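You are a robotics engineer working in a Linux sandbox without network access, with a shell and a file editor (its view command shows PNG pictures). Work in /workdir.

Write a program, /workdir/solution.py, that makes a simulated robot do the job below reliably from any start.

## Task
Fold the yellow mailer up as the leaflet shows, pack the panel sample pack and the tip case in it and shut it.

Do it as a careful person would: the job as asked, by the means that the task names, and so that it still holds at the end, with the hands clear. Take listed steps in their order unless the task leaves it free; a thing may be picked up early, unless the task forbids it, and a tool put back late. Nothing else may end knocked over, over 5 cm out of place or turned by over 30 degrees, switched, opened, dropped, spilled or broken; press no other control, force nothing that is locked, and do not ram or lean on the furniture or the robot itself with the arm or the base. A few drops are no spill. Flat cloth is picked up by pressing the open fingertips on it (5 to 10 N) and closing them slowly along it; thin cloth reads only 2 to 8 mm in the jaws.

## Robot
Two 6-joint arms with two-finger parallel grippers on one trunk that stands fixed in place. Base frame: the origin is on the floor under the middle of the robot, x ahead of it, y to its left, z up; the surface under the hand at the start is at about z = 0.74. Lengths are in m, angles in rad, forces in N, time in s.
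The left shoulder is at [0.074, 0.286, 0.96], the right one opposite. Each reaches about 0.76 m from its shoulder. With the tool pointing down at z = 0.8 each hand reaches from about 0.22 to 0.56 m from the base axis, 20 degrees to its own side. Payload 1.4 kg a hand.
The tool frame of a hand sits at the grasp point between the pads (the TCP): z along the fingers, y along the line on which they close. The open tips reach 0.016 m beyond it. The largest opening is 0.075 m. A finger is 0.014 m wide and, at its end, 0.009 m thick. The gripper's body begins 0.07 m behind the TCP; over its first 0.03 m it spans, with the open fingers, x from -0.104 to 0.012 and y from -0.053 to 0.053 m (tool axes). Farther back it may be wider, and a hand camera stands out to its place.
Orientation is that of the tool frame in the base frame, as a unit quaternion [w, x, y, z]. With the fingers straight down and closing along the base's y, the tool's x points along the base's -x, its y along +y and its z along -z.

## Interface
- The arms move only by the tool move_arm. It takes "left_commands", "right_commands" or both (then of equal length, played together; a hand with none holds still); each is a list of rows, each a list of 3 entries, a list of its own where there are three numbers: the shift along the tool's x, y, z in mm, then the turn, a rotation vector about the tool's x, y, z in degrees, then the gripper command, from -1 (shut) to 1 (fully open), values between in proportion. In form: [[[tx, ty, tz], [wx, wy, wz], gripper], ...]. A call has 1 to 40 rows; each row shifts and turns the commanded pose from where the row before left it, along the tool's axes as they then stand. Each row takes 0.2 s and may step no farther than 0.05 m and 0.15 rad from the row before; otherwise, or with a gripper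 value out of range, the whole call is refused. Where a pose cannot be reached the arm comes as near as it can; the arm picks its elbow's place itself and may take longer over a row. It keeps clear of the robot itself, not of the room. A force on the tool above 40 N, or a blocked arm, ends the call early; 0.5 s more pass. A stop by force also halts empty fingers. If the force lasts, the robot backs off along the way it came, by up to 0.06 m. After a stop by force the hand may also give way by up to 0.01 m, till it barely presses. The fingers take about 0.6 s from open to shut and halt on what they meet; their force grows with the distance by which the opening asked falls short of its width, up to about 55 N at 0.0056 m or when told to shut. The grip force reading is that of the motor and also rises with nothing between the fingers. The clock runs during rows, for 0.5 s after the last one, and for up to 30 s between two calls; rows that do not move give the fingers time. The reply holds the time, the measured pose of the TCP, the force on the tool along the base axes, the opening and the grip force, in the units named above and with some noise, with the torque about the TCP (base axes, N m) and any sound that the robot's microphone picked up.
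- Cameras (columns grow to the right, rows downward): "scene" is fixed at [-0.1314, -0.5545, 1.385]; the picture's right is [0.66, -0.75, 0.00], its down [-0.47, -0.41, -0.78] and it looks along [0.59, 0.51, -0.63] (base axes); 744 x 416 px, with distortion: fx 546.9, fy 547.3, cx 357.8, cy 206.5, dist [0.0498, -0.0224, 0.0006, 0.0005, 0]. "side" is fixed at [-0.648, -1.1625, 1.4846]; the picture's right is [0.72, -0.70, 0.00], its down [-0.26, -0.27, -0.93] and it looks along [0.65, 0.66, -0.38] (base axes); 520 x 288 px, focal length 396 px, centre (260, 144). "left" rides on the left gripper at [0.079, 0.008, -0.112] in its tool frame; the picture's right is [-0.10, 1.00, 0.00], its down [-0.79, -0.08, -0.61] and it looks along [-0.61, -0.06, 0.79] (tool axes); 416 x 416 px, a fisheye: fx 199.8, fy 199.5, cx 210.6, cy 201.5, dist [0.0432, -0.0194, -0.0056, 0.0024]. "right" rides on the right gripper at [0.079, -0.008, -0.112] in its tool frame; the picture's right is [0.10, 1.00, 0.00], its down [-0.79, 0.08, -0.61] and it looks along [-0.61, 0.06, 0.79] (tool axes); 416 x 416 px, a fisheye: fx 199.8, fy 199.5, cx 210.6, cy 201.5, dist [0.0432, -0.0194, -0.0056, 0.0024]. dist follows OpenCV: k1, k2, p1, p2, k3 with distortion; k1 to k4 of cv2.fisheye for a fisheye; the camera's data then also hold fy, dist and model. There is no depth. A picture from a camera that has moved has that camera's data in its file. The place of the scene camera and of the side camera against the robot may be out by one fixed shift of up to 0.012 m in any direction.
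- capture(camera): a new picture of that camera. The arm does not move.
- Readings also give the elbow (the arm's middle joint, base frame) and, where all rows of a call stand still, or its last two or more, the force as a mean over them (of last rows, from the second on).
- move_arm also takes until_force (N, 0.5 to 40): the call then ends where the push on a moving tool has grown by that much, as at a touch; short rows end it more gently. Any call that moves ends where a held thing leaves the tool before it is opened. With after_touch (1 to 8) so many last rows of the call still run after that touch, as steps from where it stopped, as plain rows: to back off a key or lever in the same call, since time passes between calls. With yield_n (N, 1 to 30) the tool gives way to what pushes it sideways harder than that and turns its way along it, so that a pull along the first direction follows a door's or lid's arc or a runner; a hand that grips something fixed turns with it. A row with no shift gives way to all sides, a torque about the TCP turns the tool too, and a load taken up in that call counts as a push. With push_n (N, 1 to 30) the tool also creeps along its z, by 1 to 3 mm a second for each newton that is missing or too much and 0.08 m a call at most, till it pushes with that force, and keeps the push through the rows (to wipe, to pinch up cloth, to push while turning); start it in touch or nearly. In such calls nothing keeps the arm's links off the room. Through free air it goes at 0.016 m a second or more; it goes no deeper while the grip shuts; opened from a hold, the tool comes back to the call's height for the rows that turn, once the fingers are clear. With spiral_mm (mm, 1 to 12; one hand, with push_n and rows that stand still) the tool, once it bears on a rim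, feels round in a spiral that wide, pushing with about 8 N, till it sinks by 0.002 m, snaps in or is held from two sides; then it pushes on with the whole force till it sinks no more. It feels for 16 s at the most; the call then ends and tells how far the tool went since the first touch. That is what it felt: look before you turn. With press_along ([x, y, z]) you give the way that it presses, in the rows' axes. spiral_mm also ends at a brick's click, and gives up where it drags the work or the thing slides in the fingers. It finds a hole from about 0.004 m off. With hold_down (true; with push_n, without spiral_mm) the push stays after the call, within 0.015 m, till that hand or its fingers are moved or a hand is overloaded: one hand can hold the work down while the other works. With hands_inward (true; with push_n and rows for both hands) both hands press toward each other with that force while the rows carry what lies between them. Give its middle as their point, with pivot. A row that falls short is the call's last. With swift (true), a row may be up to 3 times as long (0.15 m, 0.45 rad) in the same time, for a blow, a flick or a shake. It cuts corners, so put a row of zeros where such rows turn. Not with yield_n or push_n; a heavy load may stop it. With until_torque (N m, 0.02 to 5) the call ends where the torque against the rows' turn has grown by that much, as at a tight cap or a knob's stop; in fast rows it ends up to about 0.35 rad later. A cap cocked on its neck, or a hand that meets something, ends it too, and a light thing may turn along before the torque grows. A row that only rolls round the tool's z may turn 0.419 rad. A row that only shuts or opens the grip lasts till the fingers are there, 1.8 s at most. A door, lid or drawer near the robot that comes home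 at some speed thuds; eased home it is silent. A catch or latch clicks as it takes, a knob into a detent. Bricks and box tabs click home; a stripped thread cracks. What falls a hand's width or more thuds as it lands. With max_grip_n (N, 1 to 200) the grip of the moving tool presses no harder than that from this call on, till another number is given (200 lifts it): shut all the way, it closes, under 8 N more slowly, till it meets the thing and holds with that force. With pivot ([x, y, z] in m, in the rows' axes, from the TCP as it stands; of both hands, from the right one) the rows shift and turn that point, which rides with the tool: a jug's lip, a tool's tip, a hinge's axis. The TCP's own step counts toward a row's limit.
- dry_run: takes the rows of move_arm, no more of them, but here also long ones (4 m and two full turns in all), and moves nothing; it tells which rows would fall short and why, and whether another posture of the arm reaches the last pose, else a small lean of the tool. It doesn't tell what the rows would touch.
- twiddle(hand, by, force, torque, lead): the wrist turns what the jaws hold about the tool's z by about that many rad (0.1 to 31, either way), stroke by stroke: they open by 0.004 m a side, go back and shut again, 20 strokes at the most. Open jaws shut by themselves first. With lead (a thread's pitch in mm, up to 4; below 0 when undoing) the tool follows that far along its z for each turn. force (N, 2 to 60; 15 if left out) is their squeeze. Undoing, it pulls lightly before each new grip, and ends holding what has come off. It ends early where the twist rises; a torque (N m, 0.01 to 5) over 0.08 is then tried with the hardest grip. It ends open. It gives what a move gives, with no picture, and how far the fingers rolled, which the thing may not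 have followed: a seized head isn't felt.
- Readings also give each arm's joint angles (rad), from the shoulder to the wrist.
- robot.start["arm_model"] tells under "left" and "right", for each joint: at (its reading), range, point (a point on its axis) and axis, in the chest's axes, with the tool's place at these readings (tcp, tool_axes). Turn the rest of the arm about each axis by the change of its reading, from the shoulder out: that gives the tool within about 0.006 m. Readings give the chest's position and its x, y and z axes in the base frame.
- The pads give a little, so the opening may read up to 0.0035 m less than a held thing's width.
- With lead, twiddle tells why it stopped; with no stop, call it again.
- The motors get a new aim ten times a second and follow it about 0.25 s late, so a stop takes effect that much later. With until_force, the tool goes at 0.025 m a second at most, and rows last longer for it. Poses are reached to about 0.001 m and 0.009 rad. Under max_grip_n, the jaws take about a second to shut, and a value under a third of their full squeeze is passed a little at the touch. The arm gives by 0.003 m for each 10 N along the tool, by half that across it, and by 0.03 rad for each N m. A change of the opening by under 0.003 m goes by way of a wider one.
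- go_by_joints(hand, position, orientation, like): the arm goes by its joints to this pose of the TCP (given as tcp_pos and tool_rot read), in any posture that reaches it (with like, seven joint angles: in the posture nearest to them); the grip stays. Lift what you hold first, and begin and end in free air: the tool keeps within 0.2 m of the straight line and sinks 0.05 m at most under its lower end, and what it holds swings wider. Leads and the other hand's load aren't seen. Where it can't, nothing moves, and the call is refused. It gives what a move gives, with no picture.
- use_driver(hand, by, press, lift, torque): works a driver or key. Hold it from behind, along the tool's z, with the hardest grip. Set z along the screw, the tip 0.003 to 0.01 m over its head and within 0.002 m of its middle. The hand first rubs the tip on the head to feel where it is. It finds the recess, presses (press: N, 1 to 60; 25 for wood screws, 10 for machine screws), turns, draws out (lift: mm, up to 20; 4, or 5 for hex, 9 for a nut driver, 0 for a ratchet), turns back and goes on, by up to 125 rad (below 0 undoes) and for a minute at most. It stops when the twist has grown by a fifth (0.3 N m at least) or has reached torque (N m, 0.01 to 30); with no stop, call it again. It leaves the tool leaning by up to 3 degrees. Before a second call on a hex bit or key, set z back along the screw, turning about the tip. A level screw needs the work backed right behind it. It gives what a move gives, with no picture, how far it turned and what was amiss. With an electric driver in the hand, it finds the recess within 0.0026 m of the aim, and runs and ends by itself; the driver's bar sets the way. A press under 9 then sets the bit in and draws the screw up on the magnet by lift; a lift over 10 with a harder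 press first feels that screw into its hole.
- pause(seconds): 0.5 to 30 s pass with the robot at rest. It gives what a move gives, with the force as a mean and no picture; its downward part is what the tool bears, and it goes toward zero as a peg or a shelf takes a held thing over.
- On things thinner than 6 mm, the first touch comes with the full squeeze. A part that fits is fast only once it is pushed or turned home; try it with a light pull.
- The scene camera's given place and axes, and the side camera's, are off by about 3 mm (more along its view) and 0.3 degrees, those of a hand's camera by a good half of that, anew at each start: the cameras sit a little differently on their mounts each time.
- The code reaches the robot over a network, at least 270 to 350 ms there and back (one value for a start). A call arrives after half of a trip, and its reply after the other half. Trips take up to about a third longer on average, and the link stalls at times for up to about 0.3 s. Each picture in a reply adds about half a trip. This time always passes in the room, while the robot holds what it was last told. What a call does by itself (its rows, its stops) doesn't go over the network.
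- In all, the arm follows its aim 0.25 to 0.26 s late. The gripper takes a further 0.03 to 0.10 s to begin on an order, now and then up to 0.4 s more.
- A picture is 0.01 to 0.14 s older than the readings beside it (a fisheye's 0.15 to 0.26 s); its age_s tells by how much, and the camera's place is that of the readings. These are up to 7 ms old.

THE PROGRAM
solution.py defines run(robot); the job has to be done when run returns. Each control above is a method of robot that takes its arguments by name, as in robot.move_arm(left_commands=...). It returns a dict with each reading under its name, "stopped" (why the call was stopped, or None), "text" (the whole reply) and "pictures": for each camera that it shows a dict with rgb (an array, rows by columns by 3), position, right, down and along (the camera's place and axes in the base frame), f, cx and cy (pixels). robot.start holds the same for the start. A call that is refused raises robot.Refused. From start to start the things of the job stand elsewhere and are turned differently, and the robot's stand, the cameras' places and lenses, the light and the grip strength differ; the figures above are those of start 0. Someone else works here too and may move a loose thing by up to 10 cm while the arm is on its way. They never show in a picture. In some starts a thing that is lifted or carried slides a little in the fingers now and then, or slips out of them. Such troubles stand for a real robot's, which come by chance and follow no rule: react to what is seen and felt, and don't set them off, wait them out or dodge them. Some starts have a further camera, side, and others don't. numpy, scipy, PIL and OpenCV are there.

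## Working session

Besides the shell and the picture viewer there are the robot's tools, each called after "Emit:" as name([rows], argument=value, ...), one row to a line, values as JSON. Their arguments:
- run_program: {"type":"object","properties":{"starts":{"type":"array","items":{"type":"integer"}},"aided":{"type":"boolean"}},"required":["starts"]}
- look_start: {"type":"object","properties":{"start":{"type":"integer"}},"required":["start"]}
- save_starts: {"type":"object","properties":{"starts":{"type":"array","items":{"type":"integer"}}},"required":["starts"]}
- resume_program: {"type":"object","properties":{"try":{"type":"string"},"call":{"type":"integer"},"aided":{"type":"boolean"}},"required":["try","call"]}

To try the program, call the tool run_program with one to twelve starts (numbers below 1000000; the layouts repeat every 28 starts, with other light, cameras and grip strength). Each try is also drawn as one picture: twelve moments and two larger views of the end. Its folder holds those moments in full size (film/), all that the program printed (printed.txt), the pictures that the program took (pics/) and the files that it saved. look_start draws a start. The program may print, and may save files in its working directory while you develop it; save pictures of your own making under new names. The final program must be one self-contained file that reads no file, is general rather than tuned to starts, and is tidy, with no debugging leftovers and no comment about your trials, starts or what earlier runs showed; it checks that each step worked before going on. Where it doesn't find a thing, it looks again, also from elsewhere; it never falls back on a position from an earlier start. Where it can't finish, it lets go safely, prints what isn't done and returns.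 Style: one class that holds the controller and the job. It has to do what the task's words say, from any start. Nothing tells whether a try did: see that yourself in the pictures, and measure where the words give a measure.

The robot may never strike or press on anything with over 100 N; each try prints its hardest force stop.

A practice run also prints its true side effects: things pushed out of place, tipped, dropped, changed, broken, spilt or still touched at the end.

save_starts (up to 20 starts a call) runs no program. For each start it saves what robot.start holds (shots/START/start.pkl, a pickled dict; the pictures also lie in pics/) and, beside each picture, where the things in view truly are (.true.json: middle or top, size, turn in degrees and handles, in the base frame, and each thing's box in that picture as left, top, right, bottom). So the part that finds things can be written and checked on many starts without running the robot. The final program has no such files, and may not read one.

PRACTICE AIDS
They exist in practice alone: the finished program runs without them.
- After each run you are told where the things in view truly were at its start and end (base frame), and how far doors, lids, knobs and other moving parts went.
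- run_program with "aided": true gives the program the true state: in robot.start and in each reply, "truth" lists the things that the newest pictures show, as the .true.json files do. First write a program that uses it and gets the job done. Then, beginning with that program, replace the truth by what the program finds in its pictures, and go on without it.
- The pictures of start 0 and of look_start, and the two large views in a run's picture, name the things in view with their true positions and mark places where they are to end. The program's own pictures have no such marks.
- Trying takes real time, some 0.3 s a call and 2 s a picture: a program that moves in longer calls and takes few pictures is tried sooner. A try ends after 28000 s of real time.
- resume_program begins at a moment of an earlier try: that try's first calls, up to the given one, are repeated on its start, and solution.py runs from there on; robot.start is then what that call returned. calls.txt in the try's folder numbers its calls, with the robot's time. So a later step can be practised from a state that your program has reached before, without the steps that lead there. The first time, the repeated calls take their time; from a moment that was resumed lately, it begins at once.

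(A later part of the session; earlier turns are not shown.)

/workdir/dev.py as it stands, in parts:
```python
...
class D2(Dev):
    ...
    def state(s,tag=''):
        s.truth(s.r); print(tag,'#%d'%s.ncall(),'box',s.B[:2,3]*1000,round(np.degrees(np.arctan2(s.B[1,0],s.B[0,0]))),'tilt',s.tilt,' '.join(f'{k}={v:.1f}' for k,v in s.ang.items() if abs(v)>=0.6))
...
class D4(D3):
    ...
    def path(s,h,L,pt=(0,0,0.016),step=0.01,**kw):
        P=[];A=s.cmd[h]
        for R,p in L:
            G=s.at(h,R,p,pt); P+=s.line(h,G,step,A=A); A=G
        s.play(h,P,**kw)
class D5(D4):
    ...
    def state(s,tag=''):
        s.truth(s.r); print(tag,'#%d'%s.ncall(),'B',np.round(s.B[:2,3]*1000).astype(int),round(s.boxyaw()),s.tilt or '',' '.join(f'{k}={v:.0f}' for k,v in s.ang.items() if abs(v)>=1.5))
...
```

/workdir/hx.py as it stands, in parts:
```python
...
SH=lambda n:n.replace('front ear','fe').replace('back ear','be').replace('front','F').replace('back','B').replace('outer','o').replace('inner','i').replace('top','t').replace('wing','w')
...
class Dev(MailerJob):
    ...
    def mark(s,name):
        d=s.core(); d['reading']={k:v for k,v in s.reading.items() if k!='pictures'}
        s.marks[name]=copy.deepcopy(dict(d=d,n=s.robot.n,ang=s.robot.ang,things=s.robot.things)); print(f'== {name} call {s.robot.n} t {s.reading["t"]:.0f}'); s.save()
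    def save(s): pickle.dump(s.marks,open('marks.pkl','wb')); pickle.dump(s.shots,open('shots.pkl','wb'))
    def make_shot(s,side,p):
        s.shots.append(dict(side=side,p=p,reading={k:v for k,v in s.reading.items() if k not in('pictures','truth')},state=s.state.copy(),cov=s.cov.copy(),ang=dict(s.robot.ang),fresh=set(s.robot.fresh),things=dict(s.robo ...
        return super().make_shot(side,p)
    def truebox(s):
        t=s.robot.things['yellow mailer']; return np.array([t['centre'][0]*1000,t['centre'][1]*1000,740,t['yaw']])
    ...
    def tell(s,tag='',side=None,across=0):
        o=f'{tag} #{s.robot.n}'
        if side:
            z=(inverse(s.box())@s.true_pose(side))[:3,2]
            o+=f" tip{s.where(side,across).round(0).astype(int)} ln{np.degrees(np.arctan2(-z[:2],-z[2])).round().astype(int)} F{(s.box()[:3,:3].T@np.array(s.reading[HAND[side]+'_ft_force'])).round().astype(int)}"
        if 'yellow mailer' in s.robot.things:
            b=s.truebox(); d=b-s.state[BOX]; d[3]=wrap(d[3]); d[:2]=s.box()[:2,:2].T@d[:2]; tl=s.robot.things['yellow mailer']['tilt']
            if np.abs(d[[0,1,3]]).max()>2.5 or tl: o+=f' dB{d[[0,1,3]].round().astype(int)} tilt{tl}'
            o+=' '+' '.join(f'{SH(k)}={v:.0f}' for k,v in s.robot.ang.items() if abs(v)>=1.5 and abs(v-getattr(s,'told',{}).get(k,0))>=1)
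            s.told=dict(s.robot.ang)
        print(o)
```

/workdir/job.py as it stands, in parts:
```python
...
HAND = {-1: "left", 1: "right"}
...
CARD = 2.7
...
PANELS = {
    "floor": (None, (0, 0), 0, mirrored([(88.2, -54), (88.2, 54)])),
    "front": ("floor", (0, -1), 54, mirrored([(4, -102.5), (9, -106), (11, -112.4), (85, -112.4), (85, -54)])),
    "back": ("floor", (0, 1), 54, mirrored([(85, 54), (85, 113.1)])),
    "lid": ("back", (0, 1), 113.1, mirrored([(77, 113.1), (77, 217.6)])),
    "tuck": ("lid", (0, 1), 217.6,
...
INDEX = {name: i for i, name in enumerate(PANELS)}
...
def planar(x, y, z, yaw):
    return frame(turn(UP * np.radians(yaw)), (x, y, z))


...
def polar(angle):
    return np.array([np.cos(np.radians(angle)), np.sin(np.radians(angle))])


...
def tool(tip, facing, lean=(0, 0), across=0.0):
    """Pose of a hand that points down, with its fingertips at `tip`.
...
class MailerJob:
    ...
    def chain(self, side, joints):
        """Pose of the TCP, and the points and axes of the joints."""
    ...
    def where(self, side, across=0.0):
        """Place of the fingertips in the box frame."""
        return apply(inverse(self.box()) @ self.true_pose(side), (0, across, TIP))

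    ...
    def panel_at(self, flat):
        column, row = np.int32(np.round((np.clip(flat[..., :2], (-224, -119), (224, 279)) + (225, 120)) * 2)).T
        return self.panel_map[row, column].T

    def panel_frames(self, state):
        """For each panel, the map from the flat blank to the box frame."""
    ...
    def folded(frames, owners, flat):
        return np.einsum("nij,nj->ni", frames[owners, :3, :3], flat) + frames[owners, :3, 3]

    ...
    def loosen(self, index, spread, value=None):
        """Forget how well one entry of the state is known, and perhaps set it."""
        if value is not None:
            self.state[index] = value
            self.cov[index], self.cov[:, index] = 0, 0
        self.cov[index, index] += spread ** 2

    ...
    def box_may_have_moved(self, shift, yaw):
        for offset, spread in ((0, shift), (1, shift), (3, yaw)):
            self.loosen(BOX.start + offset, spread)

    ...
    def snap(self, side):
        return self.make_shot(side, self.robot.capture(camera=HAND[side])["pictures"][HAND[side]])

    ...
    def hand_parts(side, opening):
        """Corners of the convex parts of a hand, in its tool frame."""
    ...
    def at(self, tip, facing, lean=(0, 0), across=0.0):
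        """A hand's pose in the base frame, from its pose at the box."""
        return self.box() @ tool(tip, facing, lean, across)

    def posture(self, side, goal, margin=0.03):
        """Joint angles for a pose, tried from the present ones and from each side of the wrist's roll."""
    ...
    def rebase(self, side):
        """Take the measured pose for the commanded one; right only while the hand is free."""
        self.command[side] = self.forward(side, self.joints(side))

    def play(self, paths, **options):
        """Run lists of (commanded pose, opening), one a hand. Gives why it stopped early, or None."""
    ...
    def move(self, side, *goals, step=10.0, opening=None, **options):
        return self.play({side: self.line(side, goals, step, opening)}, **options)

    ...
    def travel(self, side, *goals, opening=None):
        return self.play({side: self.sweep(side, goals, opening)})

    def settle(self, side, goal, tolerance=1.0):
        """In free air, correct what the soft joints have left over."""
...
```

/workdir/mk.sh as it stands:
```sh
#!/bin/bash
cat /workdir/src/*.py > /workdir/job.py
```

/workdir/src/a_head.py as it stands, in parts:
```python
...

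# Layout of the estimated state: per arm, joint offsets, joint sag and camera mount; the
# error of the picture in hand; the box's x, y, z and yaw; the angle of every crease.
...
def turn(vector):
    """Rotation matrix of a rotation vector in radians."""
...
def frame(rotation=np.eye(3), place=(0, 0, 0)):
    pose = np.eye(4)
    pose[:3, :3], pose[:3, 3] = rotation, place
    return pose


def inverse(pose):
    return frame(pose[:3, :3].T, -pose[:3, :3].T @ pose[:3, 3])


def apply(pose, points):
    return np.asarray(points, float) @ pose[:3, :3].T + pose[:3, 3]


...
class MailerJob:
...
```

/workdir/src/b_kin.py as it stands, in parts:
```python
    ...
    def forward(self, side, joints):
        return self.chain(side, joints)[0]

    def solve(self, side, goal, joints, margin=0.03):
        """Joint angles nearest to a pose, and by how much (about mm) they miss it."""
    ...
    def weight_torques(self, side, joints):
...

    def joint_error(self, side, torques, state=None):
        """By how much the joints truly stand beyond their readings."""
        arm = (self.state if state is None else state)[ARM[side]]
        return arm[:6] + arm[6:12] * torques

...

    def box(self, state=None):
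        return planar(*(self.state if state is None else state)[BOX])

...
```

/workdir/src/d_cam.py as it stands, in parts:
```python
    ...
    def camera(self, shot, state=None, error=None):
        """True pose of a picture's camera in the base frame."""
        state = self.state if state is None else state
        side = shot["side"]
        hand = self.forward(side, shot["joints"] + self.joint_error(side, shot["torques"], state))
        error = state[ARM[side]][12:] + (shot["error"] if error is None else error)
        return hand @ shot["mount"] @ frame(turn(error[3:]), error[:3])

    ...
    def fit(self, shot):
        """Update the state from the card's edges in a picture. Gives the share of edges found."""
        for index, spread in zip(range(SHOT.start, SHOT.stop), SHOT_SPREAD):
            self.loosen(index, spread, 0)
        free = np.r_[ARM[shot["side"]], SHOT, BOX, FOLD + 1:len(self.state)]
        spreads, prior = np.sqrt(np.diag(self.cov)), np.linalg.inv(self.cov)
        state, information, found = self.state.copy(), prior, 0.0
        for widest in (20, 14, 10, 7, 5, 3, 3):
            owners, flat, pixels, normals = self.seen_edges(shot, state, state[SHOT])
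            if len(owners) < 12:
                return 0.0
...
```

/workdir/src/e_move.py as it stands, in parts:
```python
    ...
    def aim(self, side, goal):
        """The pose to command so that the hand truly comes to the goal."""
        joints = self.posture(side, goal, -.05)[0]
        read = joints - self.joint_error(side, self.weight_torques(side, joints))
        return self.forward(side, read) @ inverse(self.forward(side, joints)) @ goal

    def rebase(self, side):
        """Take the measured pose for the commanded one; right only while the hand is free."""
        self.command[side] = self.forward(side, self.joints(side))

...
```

View /workdir/v/a.png

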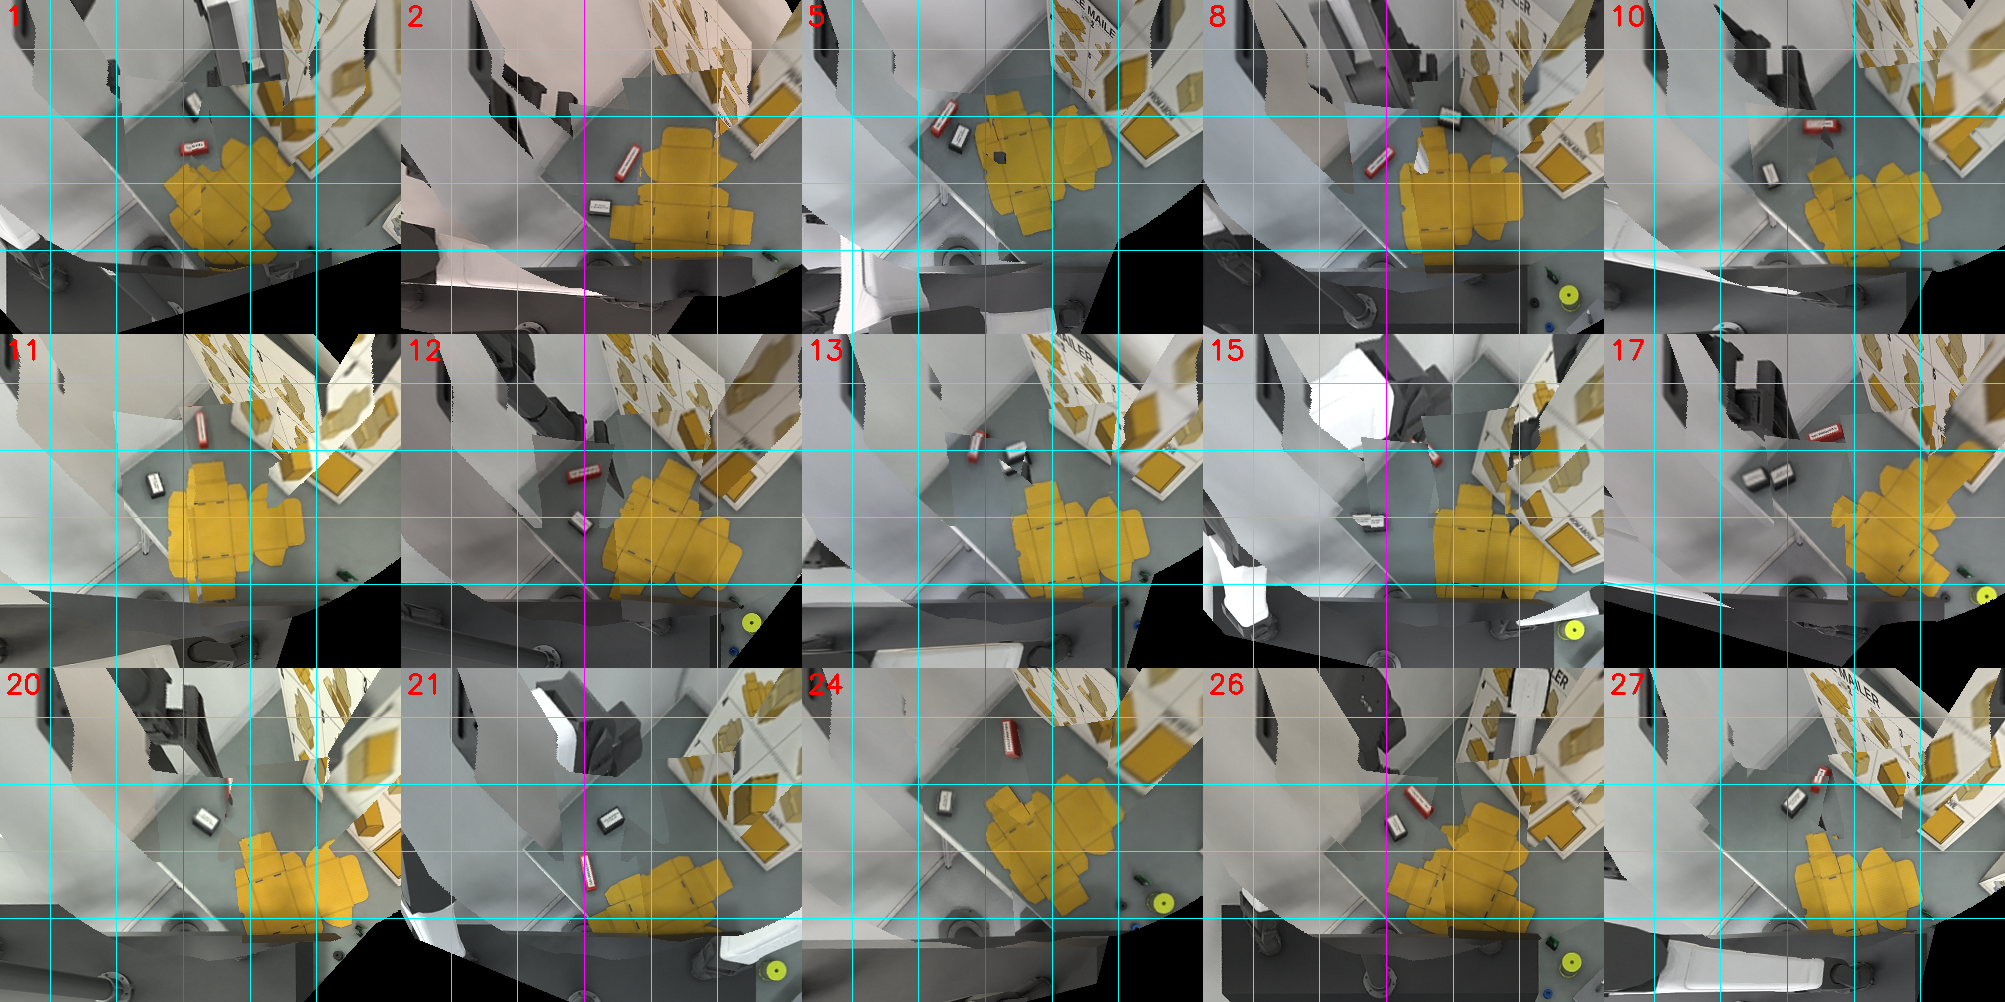

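```bash
cd /workdir
python - <<'E'
import re
p='src/a_head.py'; s=open(p).read()
a=s.index('# Layout of the estimated state'); b=s.index('SHOT_SPREAD')
s=s[:a]+'''# Layout of the estimated state: per arm, its joints' offsets, sags and gains and the errors
# of its foot and of its camera's mount; the error of the picture in hand; the box's x, y, z
# and yaw; the angle of every crease.
ARM = {-1: slice(0, 30), 1: slice(30, 60)}
SHOT = slice(60, 66)
BOX = slice(66, 70)
FOLD = 70
ARM_SPREAD = ([.01, .015, .015, .035, .03, .04] + [1e-4, .0015, .004, .01, .006, 1e-4] + [.005, .005, .008, .012, .005, .002]
              + [9, 4, 4] + [.012] * 3 + [1.5] * 3 + [.003] * 3)
'''+s[b:]
open(p,'w').write(s)
p='src/b_kin.py'; s=open(p).read()
a=s.index('    def joint_error'); b=s.index('    def box(')
s=s[:a]+'''    def arm_errors(self, side, joints, torques, state):
        """By how much the joints truly stand beyond their readings, and how the arm's foot is displaced."""
        errors, foot = state[ARM[side]], self.arms[side]["points"][0]
        tilt = turn(errors[21:24])
        return (errors[:6] + errors[6:12] * torques + errors[12:18] * (joints - (.6 * side, .9, 1.4, 1, 1.57, 0)),
                frame(tilt, foot + errors[18:21] - tilt @ foot))

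    def corrected(self, side, joints, torques, state):
        beyond, foot = self.arm_errors(side, joints, torques, state)
        return foot @ self.forward(side, joints + beyond)

    def true_pose(self, side):
        joints = self.joints(side)
        return self.corrected(side, joints, self.weight_torques(side, joints), self.state)

'''+s[b:]
open(p,'w').write(s)
p='src/d_cam.py'; s=open(p).read()
s=s.replace('''self.forward(side, shot["joints"] + self.joint_error(side, shot["torques"], state))''','''self.corrected(side, shot["joints"], shot["torques"], state)''').replace('state[ARM[side]][12:]','state[ARM[side]][24:]')
open(p,'w').write(s)
p='src/e_move.py'; s=open(p).read()
a=s.index('        read = joints - self.joint_error'); b=s.index('    def rebase')
s=s[:a]+'''        command = goal
        for _ in range(2):
            actual = self.corrected(side, joints, self.weight_torques(side, joints), self.state)
            command = self.forward(side, joints) @ inverse(actual) @ goal
            joints = self.solve(side, command, joints, -.05)[0]
        return command

'''+s[b:]
open(p,'w').write(s)
E
./mk.sh; cat > t5.py <<'E'
from hx import *
import time
L=pickle.load(open('runs/007_start6/log.pkl','rb'))
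for r in sys.argv[1:]:
  SH_=pickle.load(open(glob.glob(f'runs/{r}*/shots.pkl')[0],'rb'))
  j=MailerJob(types.SimpleNamespace(start=L[0][1])); j.arms=SH_[0]['arms']
  t=SH_[0]['things']['yellow mailer']; b=np.array([t['centre'][0]*1000,t['centre'][1]*1000,740,t['yaw']]); j.state[BOX]=b
  for i,sp in enumerate((10,10,5,3)): j.loosen(BOX.start+i,sp,b[i])
  t0=time.time(); out=[]
  order=[k for p in zip(range(30),range(30,60)) for k in p]
  for k in order:
    S=SH_[k]; j.reading=S['reading']; side=S['side']; s=j.make_shot(side,S['p'])
    rel=inverse(j.box())@j.true_pose(side); f=j.fit(s); rel2=inverse(j.box())@j.camera(s)@inverse(frame(turn(j.state[ARM[side]][27:]),j.state[ARM[side]][24:27]))@inverse(s['mount'])
    out.append((f,np.linalg.norm(apply(rel,(0,0,16))-apply(rel2,(0,0,16)))))
  out=np.array(out); print(r,j.state[BOX]-b,time.time()-t0); print((out[:,0]*100).astype(int)); print(out[:,1])
E
python t5.py 033_start9 033_start18
```

```text
033_start9 [-7.7  0.2  3.1  0.1] 17.696244716644287
[ 96  90 100  97 100  96 100  98 100  98 100  99 100 100  83  95  99 100 100  96  96  95 100  97  97 100  97  97 100  95  97  98  98 100  99  98  97  97 100  91 100  97 100  82  66  99  99  81 100
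  97 100  88  99  96  98  99 100  97  98  98]
[ 3.7 14.   2.3  8.6  2.1  2.8  5.   1.9  1.4  0.9  0.4  2.1  1.1  0.5  2.   0.2  2.3  0.6  0.4  0.8  0.4  0.9  0.4  0.8  0.5  2.4  0.6  0.8  1.   1.4  1.1  1.6  0.9  0.6  0.5  0.2  0.4  0.5  0.3
  1.   0.8  0.6  1.2  0.4  0.9  0.9  0.9  0.5  1.1  0.6  0.5  1.2  0.9  0.3  1.1  1.   0.7  0.5  0.4  1.2]
033_start18 [-3.7  0.7  1.4 -0.2] 18.97814631462097
[100  93 100 100 100  96  95  96 100  97  95  96 100  97  96  98  94  90  95  97  99  97  95  96  93 100  97  94  97  99  98 100  96  97  97  99  96 100  97  82 100  89 100  77 100  97 100  80  96
 100  96  96  99  98  98  87  99  82  97  90]
[2.6 9.  1.5 4.  3.8 0.9 2.1 1.2 1.1 1.1 0.9 0.5 0.6 0.4 0.7 0.9 0.6 0.9 0.3 1.2 1.  1.7 0.5 2.2 0.5 0.8 0.8 1.  1.  2.4 0.7 0.3 1.  1.1 0.8 1.  0.9 0.4 0.3 1.  0.4 0.8 0.6 1.2 0.8 0.6 0.2 0.2 1.3
 1.  0.3 0.7 0.5 0.5 0.7 0.8 0.8 0.5 0.9 1.4]
```

```bash
cd /workdir && cat > design.py <<'E'
"offline reach / clearance checks"
from hx import *
from scipy.spatial import cKDTree
L=pickle.load(open('/workdir/runs/007_start6/log.pkl','rb')); J=MailerJob(types.SimpleNamespace(start=L[0][1]))
def cloud(part,n=5):
    t=np.linspace(0,1,n); P=part.reshape(2,2,2,3)
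    w=np.stack([1-t,t],1); return np.einsum('ai,bj,ck,ijkd->abcd',w,w,w,P).reshape(-1,3)
GRID=np.array([(x,y,1.35) for x in np.arange(-210,211,4.) for y in np.arange(-112,272,4.)]); OWN=J.panel_at(GRID); GRID=GRID[OWN>=0]; OWN=OWN[OWN>=0]
NAMES=list(PANELS)
def state(box,**ang):
    s=np.zeros(len(J.state)); s[BOX]=box[0],box[1],740,box[2]
    for n in PANELS:
        k=SH(n); s[FOLD+INDEX[n]]=ang.get(k.replace('+','R').replace('-','L'),ang.get(k.rstrip('+-'),0))
    return s
def body(side,pose,op):
    q,miss=J.posture(side,pose,.03); P=[apply(pose,cloud(p,7)) for p in J.hand_parts(side,op)]; pts=J.chain(side,q)[1]
    arm=np.vstack([np.linspace(pts[k],pts[k+1],10) for k in (1,2,3,4)])
    lo,hi=J.arms[side]['range'].T
    return q,miss,np.vstack([P[0],P[2]]),np.vstack([P[1],P[3]]+P[4:]),arm,np.degrees(np.minimum(q-lo,hi-q))
def check(tag,s,hands,quiet=False):
    "hands: side->(tool pose in box frame, opening)"
    J.state=s; B=J.box(); card=apply(B,J.folded(J.panel_frames(s),OWN,GRID)); T=cKDTree(card); o=tag; got={}; worst=99
    for side,(g,op) in hands.items():
        q,miss,fing,rest,arm,mar=body(side,B@g,op); got[side]=(np.vstack([fing,rest]),arm)
        d,i=T.query(rest); k=d.argmin(); low=np.vstack([fing,rest]); plate=np.maximum(low[:,0]-165,low[:,2]-845).min()
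        wall=max((low[:,0]+low[:,1]).max(),(arm[:,0]+arm[:,1]).max()+55)
        o+=f" | {HAND[side][0]} miss{miss:.0f} j{mar.argmin()}:{mar.min():.0f} roll{np.degrees(q[5]):.0f} card{d[k]:.0f}({SH(NAMES[OWN[i[k]]])}) z{rest[:,2].min()-740:.0f} plate{plate:.0f} wall{wall:.0f}"
        worst=min(worst,-miss if miss>1 else mar.min(),plate-10)
    if len(got)==2:
        a,b=got[1],got[-1]; hh=min(cKDTree(a[0]).query(b[0])[0].min(),cKDTree(a[0]).query(b[1])[0].min()-40,cKDTree(a[1]).query(b[0])[0].min()-40,cKDTree(a[1]).query(b[1])[0].min()-80)
        o+=f' | hands{hh:.0f}'; worst=min(worst,hh-10)
    if not quiet: print(o)
    return worst
E
cat > d1.py <<'E'
from design import *
def keys(box,q=False):
  w=[]; c=lambda *a:w.append(check(*a,quiet=q))
  H=(tool((0,-30,3),0,(0,-40)),0)
  c('lift',state(box),{-1:H,1:(tool((20,271,0),0,(8,14),37.5),75)})
  for b,r in ((50,200),(100,190),(112,180)):
    y,z=polar(b)*r; c('B%d'%b,state(box,B=b),{-1:H,1:(tool((20,54+y,z),0,(8,10),37.5 if b<105 else 0),75 if b<105 else 0)})
  y,z=polar(165)*140; c('B165',state(box,B=165),{1:(tool((20,54+y,z),0,(8,10)),0)})
  H=(tool((62,22,3),0,(42,-14)),0)
  c('Flift',state(box,B=86),{1:H,-1:(tool((-45,-112,0),180,(-5,-14),37.5),75)})
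  for f in (90,160):
    y,z=polar(f)*45; c('F%d'%f,state(box,B=86,F=f),{1:H,-1:(tool((-45,-54-y,z),180,(-5,-18)),0)})
  return w
if __name__=='__main__':
  keys((350,-160,-150))
  for yaw in (-120,-135,-150,-165,-180,-195):
    print(yaw,[(x,[int(min(keys((x,y,yaw),1))) for y in (-260,-200,-140,-80,-20)]) for x in (290,330,370,410)])
E
python d1.py
```

```text
lift | l miss0 j5:35 roll83 card30(F) z31 plate29 wall412 | r miss0 j3:25 roll-50 card49(tuck) z25 plate236 wall185 | hands220
B50 | l miss0 j5:35 roll83 card30(F) z31 plate29 wall412 | r miss0 j3:18 roll-41 card36(tuck) z186 plate187 wall220 | hands217
B100 | l miss0 j5:35 roll83 card30(F) z31 plate29 wall412 | r miss0 j3:25 roll-19 card25(tuck) z220 plate155 wall279 | hands102
B112 | l miss0 j5:35 roll83 card30(F) z31 plate29 wall412 | r miss0 j3:31 roll-7 card19(tuck) z212 plate138 wall304 | hands62
B165 | r miss0 j2:52 roll5 card46(lid) z82 plate37 wall329
Flift | r miss0 j2:4 roll-5 card9(w+) z25 plate-23 wall160 | l miss0 j5:23 roll-95 card49(F) z26 plate28 wall469 | hands60
F90 | r miss0 j2:4 roll-5 card6(fe+) z25 plate-23 wall160 | l miss0 j5:24 roll-94 card36(F) z87 plate71 wall439 | hands4
F160 | r miss0 j2:4 roll-5 card9(w+) z25 plate-23 wall160 | l miss0 j5:24 roll-94 card48(F) z58 plate93 wall423 | hands3
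-120 [(290, [-73, -73, -73, -73, -73]), (330, [-56, -54, -54, -54, -54]), (370, [-79, -69, -69, -74, -70]), (410, [-122, -113, -108, -108, -112])]
-135 [(290, [-65, -117, -73, -58, -58]), (330, [-39, -39, -39, -39, -39]), (370, [-51, -44, -29, -22, -23]), (410, [-86, -72, -63, -58, -57])]
-150 [(290, [-168, -142, -78, -78, -78]), (330, [-68, -56, -53, -53, -53]), (370, [-20, -13, -13, -13, -13]), (410, [-46, -28, -12, -7, -15])]
-165 [(290, [-167, -90, -90, -90, -90]), (330, [-88, -70, -70, -70, -70]), (370, [-34, -34, -34, -47, -80]), (410, [-44, -11, -33, -59, -90])]
-180 [(290, [-95, -90, -90, -90, -124]), (330, [-73, -73, -78, -104, -136]), (370, [-51, -69, -91, -116, -146]), (410, [-72, -81, -102, -126, -154])]
-195 [(290, [-92, -109, -130, -155, -185]), (330, [-104, -122, -142, -167, -195]), (370, [-116, -133, -153, -177, -203]), (410, [-131, -144, -163, -185, -210])]
```

```bash
cd /workdir && cat > d1.py <<'E'
from design import *
def keys(box,q=False,hf=90,hl=(15,-5),wf=180,hx=65):
  w=[]; c=lambda *a:w.append(check(*a,quiet=q))
  H=(tool((0,-30,3),0,(0,-35)),0)
  c('lift',state(box),{-1:H,1:(tool((20,271,0),0,(8,14),20),40)})
  for b,r in ((50,200),(105,190)):
    y,z=polar(b)*r; c('B%d'%b,state(box,B=b),{-1:H,1:(tool((20,54+y,z),0,(8,0),20),40)})
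  H=(tool((hx,28,3),hf,hl),0)
  a=15 if wf==0 else -15
  c('Flift',state(box,B=55),{1:H,-1:(tool((-60,-112,0),wf,(-10,-14),-a),30)})
  for f in (90,160):
    y,z=polar(f)*45; c('F%d'%f,state(box,B=55,F=f),{1:H,-1:(tool((-60,-54-y,z),wf,(-14,-20),-a),30)})
  return w
if __name__=='__main__':
  for hf,wf in ((90,180),(-90,180),(90,0),(-90,0),(-60,0),(0,0),(45,180)):
    print(hf,wf,[np.array(keys(b,1,hf=hf,wf=wf)).astype(int)[3:] for b in ((350,-160,-150),(330,-200,-130),(380,-100,-170))])
  keys((350,-160,-150))
  print(tool((0,0,0),0,(0,0))[:3,1])
E
python d1.py
```

```text
90 180 [array([6, 6, 6]), array([-40, -40, -40]), array([-69, -58, -44])]
-90 180 [array([18, 19, 19]), array([-18,  15,  15]), array([-69, -58, -44])]
90 0 [array([6, 6, 6]), array([-40, -40, -40]), array([39, 28, 22])]
-90 0 [array([23, 23, 23]), array([ 8, 15, 15]), array([9, 9, 9])]
-60 0 [array([3, 3, 3]), array([5, 5, 5]), array([29, 28, 22])]
0 0 [array([10, 10, 10]), array([ 8, 16, 17]), array([12, 12, 12])]
45 180 [array([15,  1, -7]), array([-18,  12,  -7]), array([-69, -58, -44])]
lift | l miss0 j5:35 roll83 card34(F) z35 plate34 wall412 | r miss0 j3:28 roll-49 card49(tuck) z34 plate227 wall191 | hands212
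B50 | l miss0 j5:35 roll83 card34(F) z35 plate34 wall412 | r miss0 j3:29 roll-35 card38(tuck) z202 plate168 wall232 | hands208
B105 | l miss0 j5:35 roll83 card34(F) z35 plate34 wall412 | r miss0 j3:28 roll-9 card25(tuck) z233 plate144 wall297 | hands73
Flift | r miss0 j2:20 roll-89 card23(w+) z44 plate17 wall173 | l miss0 j5:19 roll-99 card47(F) z36 plate59 wall498 | hands18
F90 | r miss0 j2:20 roll-89 card8(fe+) z44 plate17 wall173 | l miss0 j5:20 roll-98 card34(F) z73 plate89 wall493 | hands22
F160 | r miss0 j2:20 roll-89 card23(w+) z44 plate17 wall173 | l miss0 j5:21 roll-97 card46(F) z44 plate110 wall477 | hands17
[ 0. -1.  0.]
```

```bash
cd /workdir && cat > src/f_fold.py <<'E'

    # ------------------------------------------------------------------ elements of folding

    def park(self, side):
        self.travel(side, tool((250, 140, 1010), 140) if side < 0 else tool((270, -360, 1000), 180))

    def look(self, side):
        return self.fit(self.snap(side))

    def rise(self, side, height, **options):
        """Straight up, till the fingertips are that high over the table."""
        self.rebase(side)
        pose = self.true_pose(side)
        pose[2, 3] += max(0.0, height - self.where(side)[2])
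        self.move(side, pose, step=20, **options)

    def hold(self, side, place, facing, lean, force=15, opening=0, over=70):
        """Press the card onto the table at a place of the box, and keep pressing."""
        self.travel(side, self.at((*place, over), facing, lean), opening=opening)
        self.look(side)
        near = self.at((*place, CARD + 6), facing, lean)
        self.move(side, near, step=15)
        self.settle(side, near)
        self.move(side, *[near] * 8, push_n=force, hold_down=True, press_along=(-near[2, :3]).tolist())

    def hook(self, crease, way, reach, z, facing, lean, opening):
        """Pose that puts the pad of the outer finger `reach` outward of a point of a crease."""
        outer = np.sign(polar(facing - 90) @ way)
        return self.at((*(np.array(crease) + reach * np.array(way)), z), facing, lean, outer * opening / 2)
E
cat >> hx.py <<'E'
    def calib(s):
        b=s.truebox()
        for i,sp in enumerate((10,10,5,3)): s.loosen(BOX.start+i,sp,b[i])
        for side in (1,-1):
            s.park(-side); sh=s.arms[side]['points'][0]; c=apply(s.box(),(0,40,0)); h=np.degrees(np.arctan2(*(sh-c)[1::-1])); dist=np.linalg.norm((sh-c)[:2])
            for df,ln,z,off in ((0,(0,0),160,0),(-80,(0,0),110,0),(80,(0,0),110,0),(-70,(0,-25),70,-40),(70,(0,25),70,40),(-90,(35,0),60,0),(0,(25,0),80,40)):
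                R=planar(0,0,0,h)[:2,:2]; p=c[:2]+R@(max(0,dist-420),off)
                s.travel(side,tool((*p,740+z),h+df,R@ln),opening=75); s.look(side)
            s.park(side)
        s.gauge=b-s.state[BOX]; print('gauge',s.gauge)
    def peek(s,tag='',side=None,across=0):
        s.robot.capture(camera='scene'); s.tell(tag,side,across)
E
sed -i 's/b=s.truebox(); d=b-s.state\[BOX\];/b=s.truebox(); d=b-s.state[BOX]-getattr(s,"gauge",0);/' hx.py
./mk.sh; cat > solution.py <<'E'
import sys; sys.path.insert(0,'/workdir')
from hx import *
def run(robot):
  d=Dev(robot)
  try:
    d.calib(); d.mark('cal')
    d.hold(-1,(0,-30),0,(0,-35)); d.tell('hold',-1)
    g=lambda r,z,l=12:d.hook((20,54),(0,1),r,z,0,(8,l),40)
    d.travel(1,g(225,60),opening=40); d.look(1)
    d.move(1,g(225,6)); d.settle(1,g(225,6)); d.move(1,g(225,-3),g(225,-3),step=3); d.tell('down',1,-20)
    d.move(1,g(197,-3),step=4); d.peek('load',1,-20)
    d.move(1,g(197,6),step=1.5); d.peek('up',1,-20)
    d.move(1,g(197,25),step=3); d.peek('up',1,-20)
    for b,r,l in ((20,203,12),(35,203,10),(55,198,5),(80,190,0),(105,190,0)):
        y,z=polar(b)*r; d.move(1,g(y,z,l),step=8); d.peek('B%d'%b,1,-20)
    d.tell('H',-1)
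    d.move(1,g(-30,240,0),g(-30,260,0),step=15); d.peek('rel',1); d.mark('B1')
  finally: d.save()
E
```

```text
(no output)
```

Emit:
run_program(starts=[24], aided=true)

```text
start 24: the program ran to its end; ended at 128 s after 63 calls; force stops 1, the hardest at 40 N; side effects: sb box is still touched; picture: runs/034_start24/film.png
truly, at the start (base frame, m): yellow mailer middle [0.398, -0.156, 0.741], turned -148.0 degrees; panel sample pack middle [0.55, 0.115, 0.749], turned 170.0 degrees; yellow mailer inside top [0.4, -0.159, 0.743], turned -148.0 degrees; tip case middle [0.737, -0.101, 0.748], turned 7.0 degrees; yellow mailer right back ear middle [0.35, -0.283, 0.741], turned to 0.0 degrees (shut 90.0, open 0.0); yellow mailer right outer wall middle [0.299, -0.219, 0.741], turned to -0.0 degrees (shut 90.0, open 0.0); yellow mailer right wall top middle [0.271, -0.236, 0.741], turned to 0.0 degrees (shut 90.0, open 0.0); yellow mailer right inner wall middle [0.243, -0.253, 0.741], turned to 0.0 degrees (shut 90.0, open 0.0); yellow mailer right lid wing middle [0.404, -0.349, 0.741], turned to 0.0 degrees (shut 90.0, open 0.0); yellow mailer back wall middle [0.443, -0.226, 0.741], turned to -0.0 degrees (shut 90.0, open 0.0); yellow mailer left front ear middle [0.446, -0.028, 0.741], turned to -0.0 degrees (shut 90.0, open 0.0); yellow mailer lid middle [0.487, -0.295, 0.741], turned to -0.0 degrees (shut 90.0, open 0.0); yellow mailer right front ear middle [0.263, -0.144, 0.741], turned to -0.0 degrees (shut 90.0, open 0.0); yellow mailer front wall middle [0.354, -0.085, 0.741], turned to 0.0 degrees (shut 90.0, open 0.0); brake nut middle [0.223, -0.407, 0.747], turned -135.0 degrees; driver card middle [0.297, -0.46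, 0.76], turned -130.0 degrees
truly, at the end (base frame, m): yellow mailer middle [0.399, -0.158, 0.741], turned -148.0 degrees; panel sample pack middle [0.55, 0.115, 0.749], turned 170.0 degrees; yellow mailer inside top [0.401, -0.161, 0.743], turned -148.0 degrees; tip case middle [0.737, -0.101, 0.748], turned 7.0 degrees; yellow mailer front wall middle [0.355, -0.087, 0.742], turned to 0.2 degrees (shut 90.0, open 0.0); yellow mailer left front ear middle [0.448, -0.03, 0.742], turned to 0.0 degrees (shut 90.0, open 0.0); yellow mailer right front ear middle [0.264, -0.146, 0.742], turned to 0.0 degrees (shut 90.0, open 0.0); yellow mailer back wall middle [0.444, -0.229, 0.741], turned to -0.0 degrees (shut 90.0, open 0.0); yellow mailer left outer wall middle [0.499, -0.095, 0.741], turned to 0.0 degrees (shut 90.0, open 0.0); yellow mailer right outer wall middle [0.299, -0.221, 0.742], turned to 0.2 degrees (shut 90.0, open 0.0); yellow mailer left wall top middle [0.527, -0.078, 0.742], turned to -0.0 degrees (shut 90.0, open 0.0); yellow mailer right wall top middle [0.271, -0.238, 0.742], turned to -0.0 degrees (shut 90.0, open 0.0); yellow mailer left back ear middle [0.535, -0.17, 0.742], turned to 0.0 degrees (shut 90.0, open 0.0); yellow mailer right back ear middle [0.351, -0.285, 0.742], turned to 0.0 degrees (shut 90.0, open 0.0); yellow mailer left inner wall middle [0.554, -0.06, 0.742], turned to 0.0 degrees (shut 90.0, open 0.0); yellow mailer right inner wall middle [0.244, -0.255, 0.742], turned to -0.0 degrees (shut 90.0, open 0.0)
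truly, parts that move: yellow mailer right back ear turns from 90 (shut) to 0 (open) degrees: 0 at the start, 0 to 0 on the way, 0 at the end; yellow mailer right outer wall turns from 90 (shut) to 0 (open) degrees: -0 at the start, -0 to -0 on the way, -0 at the end; yellow mailer right wall top turns from 90 (shut) to 0 (open) degrees: 0 at the start, 0 to 0 on the way, 0 at the end; yellow mailer right inner wall turns from 90 (shut) to 0 (open) degrees: 0 at the start, 0 to 0 on the way, 0 at the end; yellow mailer right lid wing turns from 90 (shut) to 0 (open) degrees: 0 at the start, 0 to 0 on the way, 0 at the end; yellow mailer back wall turns from 90 (shut) to 0 (open) degrees: -0 at the start, -0 to -0 on the way, -0 at the end; yellow mailer left front ear turns from 90 (shut) to 0 (open) degrees: -0 at the start, -0 to -0 on the way, -0 at the end; yellow mailer lid turns from 90 (shut) to 0 (open) degrees: -0 at the start, -0 to -0 on the way, -0 at the end
gauge [ 4.5 -3.9 -2.3 -0.2]
== cal call 32 t 83
  STOP#39 stopped in row 5 (left hand): the force on the tool passed its limit at 40 N (the readings are from after the 
hold #39 tip[  2 -23   9] ln[ -1 -36] F[ 0 -1  1] 
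down #45 tip[ 20 281   1] ln[ 9 12] F[-5  5  6] 
load #47 tip[ 17 275   1] ln[8 8] F[-2  8  5] 
up #49 tip[ 17 267   5] ln[9 9] F[-2  6  0] 
up #51 tip[ 21 254  23] ln[ 8 12] F[ 0  0 -2] 
B20 #53 tip[ 21 248  68] ln[ 8 12] F[-1  2 -1] 
B35 #55 tip[ 21 223 115] ln[ 9 11] F[ 0  0 -1] 
B55 #57 tip[ 21 171 162] ln[9 6] F[-4  3  1] 
B80 #59 tip[ 21  90 189] ln[9 1] F[-4  2  1] 
B105 #61 tip[ 22   7 185] ln[8 1] F[-6  1  2] 
H #61 tip[  1 -24   7] ln[ -1 -36] F[-1  0  2] 
rel #63 tip[ 23   6 261] ln[9 0] F[ 3 -1 -3] 
== B1 call 63 t 128
```

```bash
cd /workdir && python - <<'E'
p='src/f_fold.py'; s=open(p).read()
s=s.replace('''        self.move(side, *[near] * 8, push_n=force, hold_down=True, press_along=(-near[2, :3]).tolist())
''','''        down = (-near[2, :3]).tolist()
        self.stay(side, 6, push_n=4, press_along=down)
        self.stay(side, 5, push_n=force, hold_down=True, press_along=down)

    def stay(self, side, rows, **options):
        return self.play({side: [(self.command[side], self.opening[side])] * rows}, **options)
''').replace('CARD + 6), facing','CARD + 5 + np.hypot(*lean) / 7), facing').replace('force=15','force=12')
open(p,'w').write(s)
E
./mk.sh; cat > solution.py <<'E'
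import sys; sys.path.insert(0,'/workdir')
from hx import *
def run(robot):
  d=Dev(robot,'034','cal')
  try:
    d.hold(-1,(0,-30),0,(0,-35)); d.tell('hold',-1); print(d.reading['text'][-300:])
    for lead,ln in ((32,6),(40,10),(25,2)):
        g=lambda r,z,l=ln:d.hook((20,54),(0,1),r,z,0,(8,l),40)
        d.travel(1,g(225,60),opening=40); d.box_may_have_moved(2,1); d.look(1)
        d.move(1,g(224,7)); d.settle(1,g(224,7)); d.move(1,g(224,-1),g(224,-1),step=3); d.tell('down',1,-20)
        d.move(1,g(217-lead,-1),step=4); d.peek('load',1,-20)
        d.move(1,g(217-lead,8),step=1.5); d.peek('up',1,-20)
        d.move(1,g(197,30),step=3); d.peek('up',1,-20)
        if d.robot.ang['back']>2: break
    else: return
    for b,r,l in ((20,203,6),(35,203,6),(55,198,5),(80,190,0),(105,190,0)):
        y,z=polar(b)*r; d.move(1,g(y,z,l),step=8); d.peek('B%d'%b,1,-20)
    d.tell('H',-1)
    d.move(1,g(-30,240,0),g(-30,260,0),step=15); d.peek('rel',1); d.mark('B1')
  finally: d.save()
E
```

```text
(no output)
```

Emit:
resume_program(try="034_start24", call=32, aided=true)

```text
start 24: the program ran to its end; ended at 147 s after 45 calls; force stops 0; side effects: sb box is still touched; picture: runs/035_start24/film.png
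truly, at the start (base frame, m): yellow mailer middle [0.398, -0.156, 0.741], turned -148.0 degrees; panel sample pack middle [0.55, 0.115, 0.749], turned 170.0 degrees; yellow mailer inside top [0.4, -0.159, 0.743], turned -148.0 degrees; tip case middle [0.737, -0.101, 0.748], turned 7.0 degrees; yellow mailer right back ear middle [0.35, -0.283, 0.741], turned to 0.0 degrees (shut 90.0, open 0.0); yellow mailer right outer wall middle [0.299, -0.219, 0.741], turned to -0.0 degrees (shut 90.0, open 0.0); yellow mailer right wall top middle [0.271, -0.236, 0.741], turned to 0.0 degrees (shut 90.0, open 0.0); yellow mailer right inner wall middle [0.243, -0.253, 0.741], turned to 0.0 degrees (shut 90.0, open 0.0); yellow mailer right lid wing middle [0.404, -0.349, 0.741], turned to 0.0 degrees (shut 90.0, open 0.0); yellow mailer back wall middle [0.443, -0.226, 0.741], turned to -0.0 degrees (shut 90.0, open 0.0); yellow mailer left front ear middle [0.446, -0.028, 0.741], turned to -0.0 degrees (shut 90.0, open 0.0); yellow mailer lid middle [0.487, -0.295, 0.741], turned to -0.0 degrees (shut 90.0, open 0.0); yellow mailer right front ear middle [0.263, -0.144, 0.741], turned to -0.0 degrees (shut 90.0, open 0.0); yellow mailer front wall middle [0.354, -0.085, 0.741], turned to 0.0 degrees (shut 90.0, open 0.0); brake nut middle [0.223, -0.407, 0.747], turned -135.0 degrees; driver card middle [0.297, -0.46, 0.76], turned -130.0 degrees
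truly, at the end (base frame, m): yellow mailer middle [0.4, -0.161, 0.741], turned -148.0 degrees; panel sample pack middle [0.55, 0.115, 0.749], turned 170.0 degrees; yellow mailer inside top [0.402, -0.164, 0.743], turned -148.0 degrees; tip case middle [0.737, -0.101, 0.748], turned 7.0 degrees; yellow mailer front wall middle [0.356, -0.09, 0.742], turned to 0.1 degrees (shut 90.0, open 0.0); yellow mailer tuck flap middle [0.53, -0.367, 0.742], turned to -0.0 degrees (shut 90.0, open 0.0); yellow mailer lid middle [0.488, -0.301, 0.742], turned to 0.0 degrees (shut 90.0, open 0.0); yellow mailer right lid wing middle [0.405, -0.354, 0.742], turned to 0.0 degrees (shut 90.0, open 0.0); yellow mailer left front ear middle [0.448, -0.033, 0.742], turned to 0.0 degrees (shut 90.0, open 0.0); yellow mailer right front ear middle [0.264, -0.149, 0.742], turned to 0.0 degrees (shut 90.0, open 0.0); yellow mailer back wall middle [0.445, -0.231, 0.742], turned to 0.0 degrees (shut 90.0, open 0.0); yellow mailer left outer wall middle [0.5, -0.098, 0.742], turned to 0.0 degrees (shut 90.0, open 0.0); yellow mailer right outer wall middle [0.3, -0.224, 0.742], turned to 0.0 degrees (shut 90.0, open 0.0); yellow mailer left lid wing middle [0.572, -0.248, 0.742], turned to 0.0 degrees (shut 90.0, open 0.0); yellow mailer left wall top middle [0.528, -0.08, 0.742], turned to -0.0 degrees (shut 90.0, open 0.0); yellow mailer right wall top middle [0.272, -0.241, 0.742], turned to -0.0 degrees (shut 90.0, open 0.0)
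truly, parts that move: yellow mailer right back ear turns from 90 (shut) to 0 (open) degrees: 0 at the start, 0 to 0 on the way, 0 at the end; yellow mailer right outer wall turns from 90 (shut) to 0 (open) degrees: -0 at the start, -0 to -0 on the way, 0 at the end; yellow mailer right wall top turns from 90 (shut) to 0 (open) degrees: 0 at the start, 0 to 0 on the way, 0 at the end; yellow mailer right inner wall turns from 90 (shut) to 0 (open) degrees: 0 at the start, 0 to 0 on the way, 0 at the end; yellow mailer right lid wing turns from 90 (shut) to 0 (open) degrees: 0 at the start, 0 to 0 on the way, 0 at the end; yellow mailer back wall turns from 90 (shut) to 0 (open) degrees: -0 at the start, -0 to -0 on the way, -0 at the end; yellow mailer left front ear turns from 90 (shut) to 0 (open) degrees: -0 at the start, -0 to -0 on the way, -0 at the end; yellow mailer lid turns from 90 (shut) to 0 (open) degrees: -0 at the start, -0 to -0 on the way, -0 at the end
hold #40 tip[  2 -26   4] ln[ -1 -36] F[-2 -7 14] 
e: 0.0
right_joint angles: [-0.241, -0.052, 0.0, 1.728, 1.412, 1.576, -0.265]
right_elbow: [0.0656, -0.3002, 1.2224]
left joints allow a turn about the tool's z of: [3.665, -0.524]
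chest position: [-0.0007, 0.0008, 0.9598]
chest axes: [[1.0, 0.0, 0.0002], [0.0, 1.0, -0.0002], [-0.0002, 0.0002, 1.0]]
down #45 tip[ 20 279   1] ln[8 6] F[-1  1  4] 
load #47 tip[ 18 261   3] ln[8 1] F[-3  5  5] 
up #49 tip[ 19 241   5] ln[8 6] F[ 0  0 -1] 
up #51 tip[ 19 252  29] ln[8 6] F[ 1 -1 -1] 
down #58 tip[ 19 277   1] ln[ 8 11] F[ 5 -5  4] 
load #60 tip[ 17 266   2] ln[8 3] F[-1 12  2] 
up #62 tip[ 17 265   9] ln[8 3] F[ 2 10 -1] lid=2
up #64 tip[ 20 253  31] ln[ 8 10] F[ 3 -5  0] 
down #71 tip[ 19 278   2] ln[8 2] F[ 4 -3  2] 
load #73 tip[ 17 265   5] ln[ 8 -2] F[-2  6  3] 
up #75 tip[ 21 247   7] ln[7 1] F[-2  1 -2] 
up #77 tip[ 20 251  28] ln[7 2] F[-1  0 -1]
```

```bash
cd /workdir
cat > solution.py <<'E'
import sys; sys.path.insert(0,'/workdir')
from hx import *
def run(robot):
  d=Dev(robot,'034','cal')
  try:
    d.hold(1,(20,30),-90,(0,10),force=20,opening=75); d.tell('hold',1)
    for lead,ln,pn,st in ((40,10,3,1.5),(40,4,3,1.5),(30,6,3,3),(50,12,3,3),(40,8,2,5)):
        g=lambda r,z,l=ln:d.hook((-35,-54),(0,-1),r,z,0,(-5,-l),30)
        d.travel(-1,g(66,50),opening=30); d.box_may_have_moved(2,1); d.look(-1)
        d.move(-1,g(64,6)); d.settle(-1,g(64,6)); d.stay(-1,6,push_n=pn); d.tell('down',-1,15)
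        d.move(-1,g(58-lead,6),step=5,push_n=pn); d.tell('load',-1,15)
        z=d.where(-1,15)[2]; 
        for k in range(2):
            d.move(-1,g(58-lead,6+7*(k+1)),step=st); d.peek('up',-1,15)
        d.move(-1,g(68,20),g(68,40)); d.rebase(-1)
    d.tell('H',1)
  finally: d.save()
E
```

```text
(no output)
```

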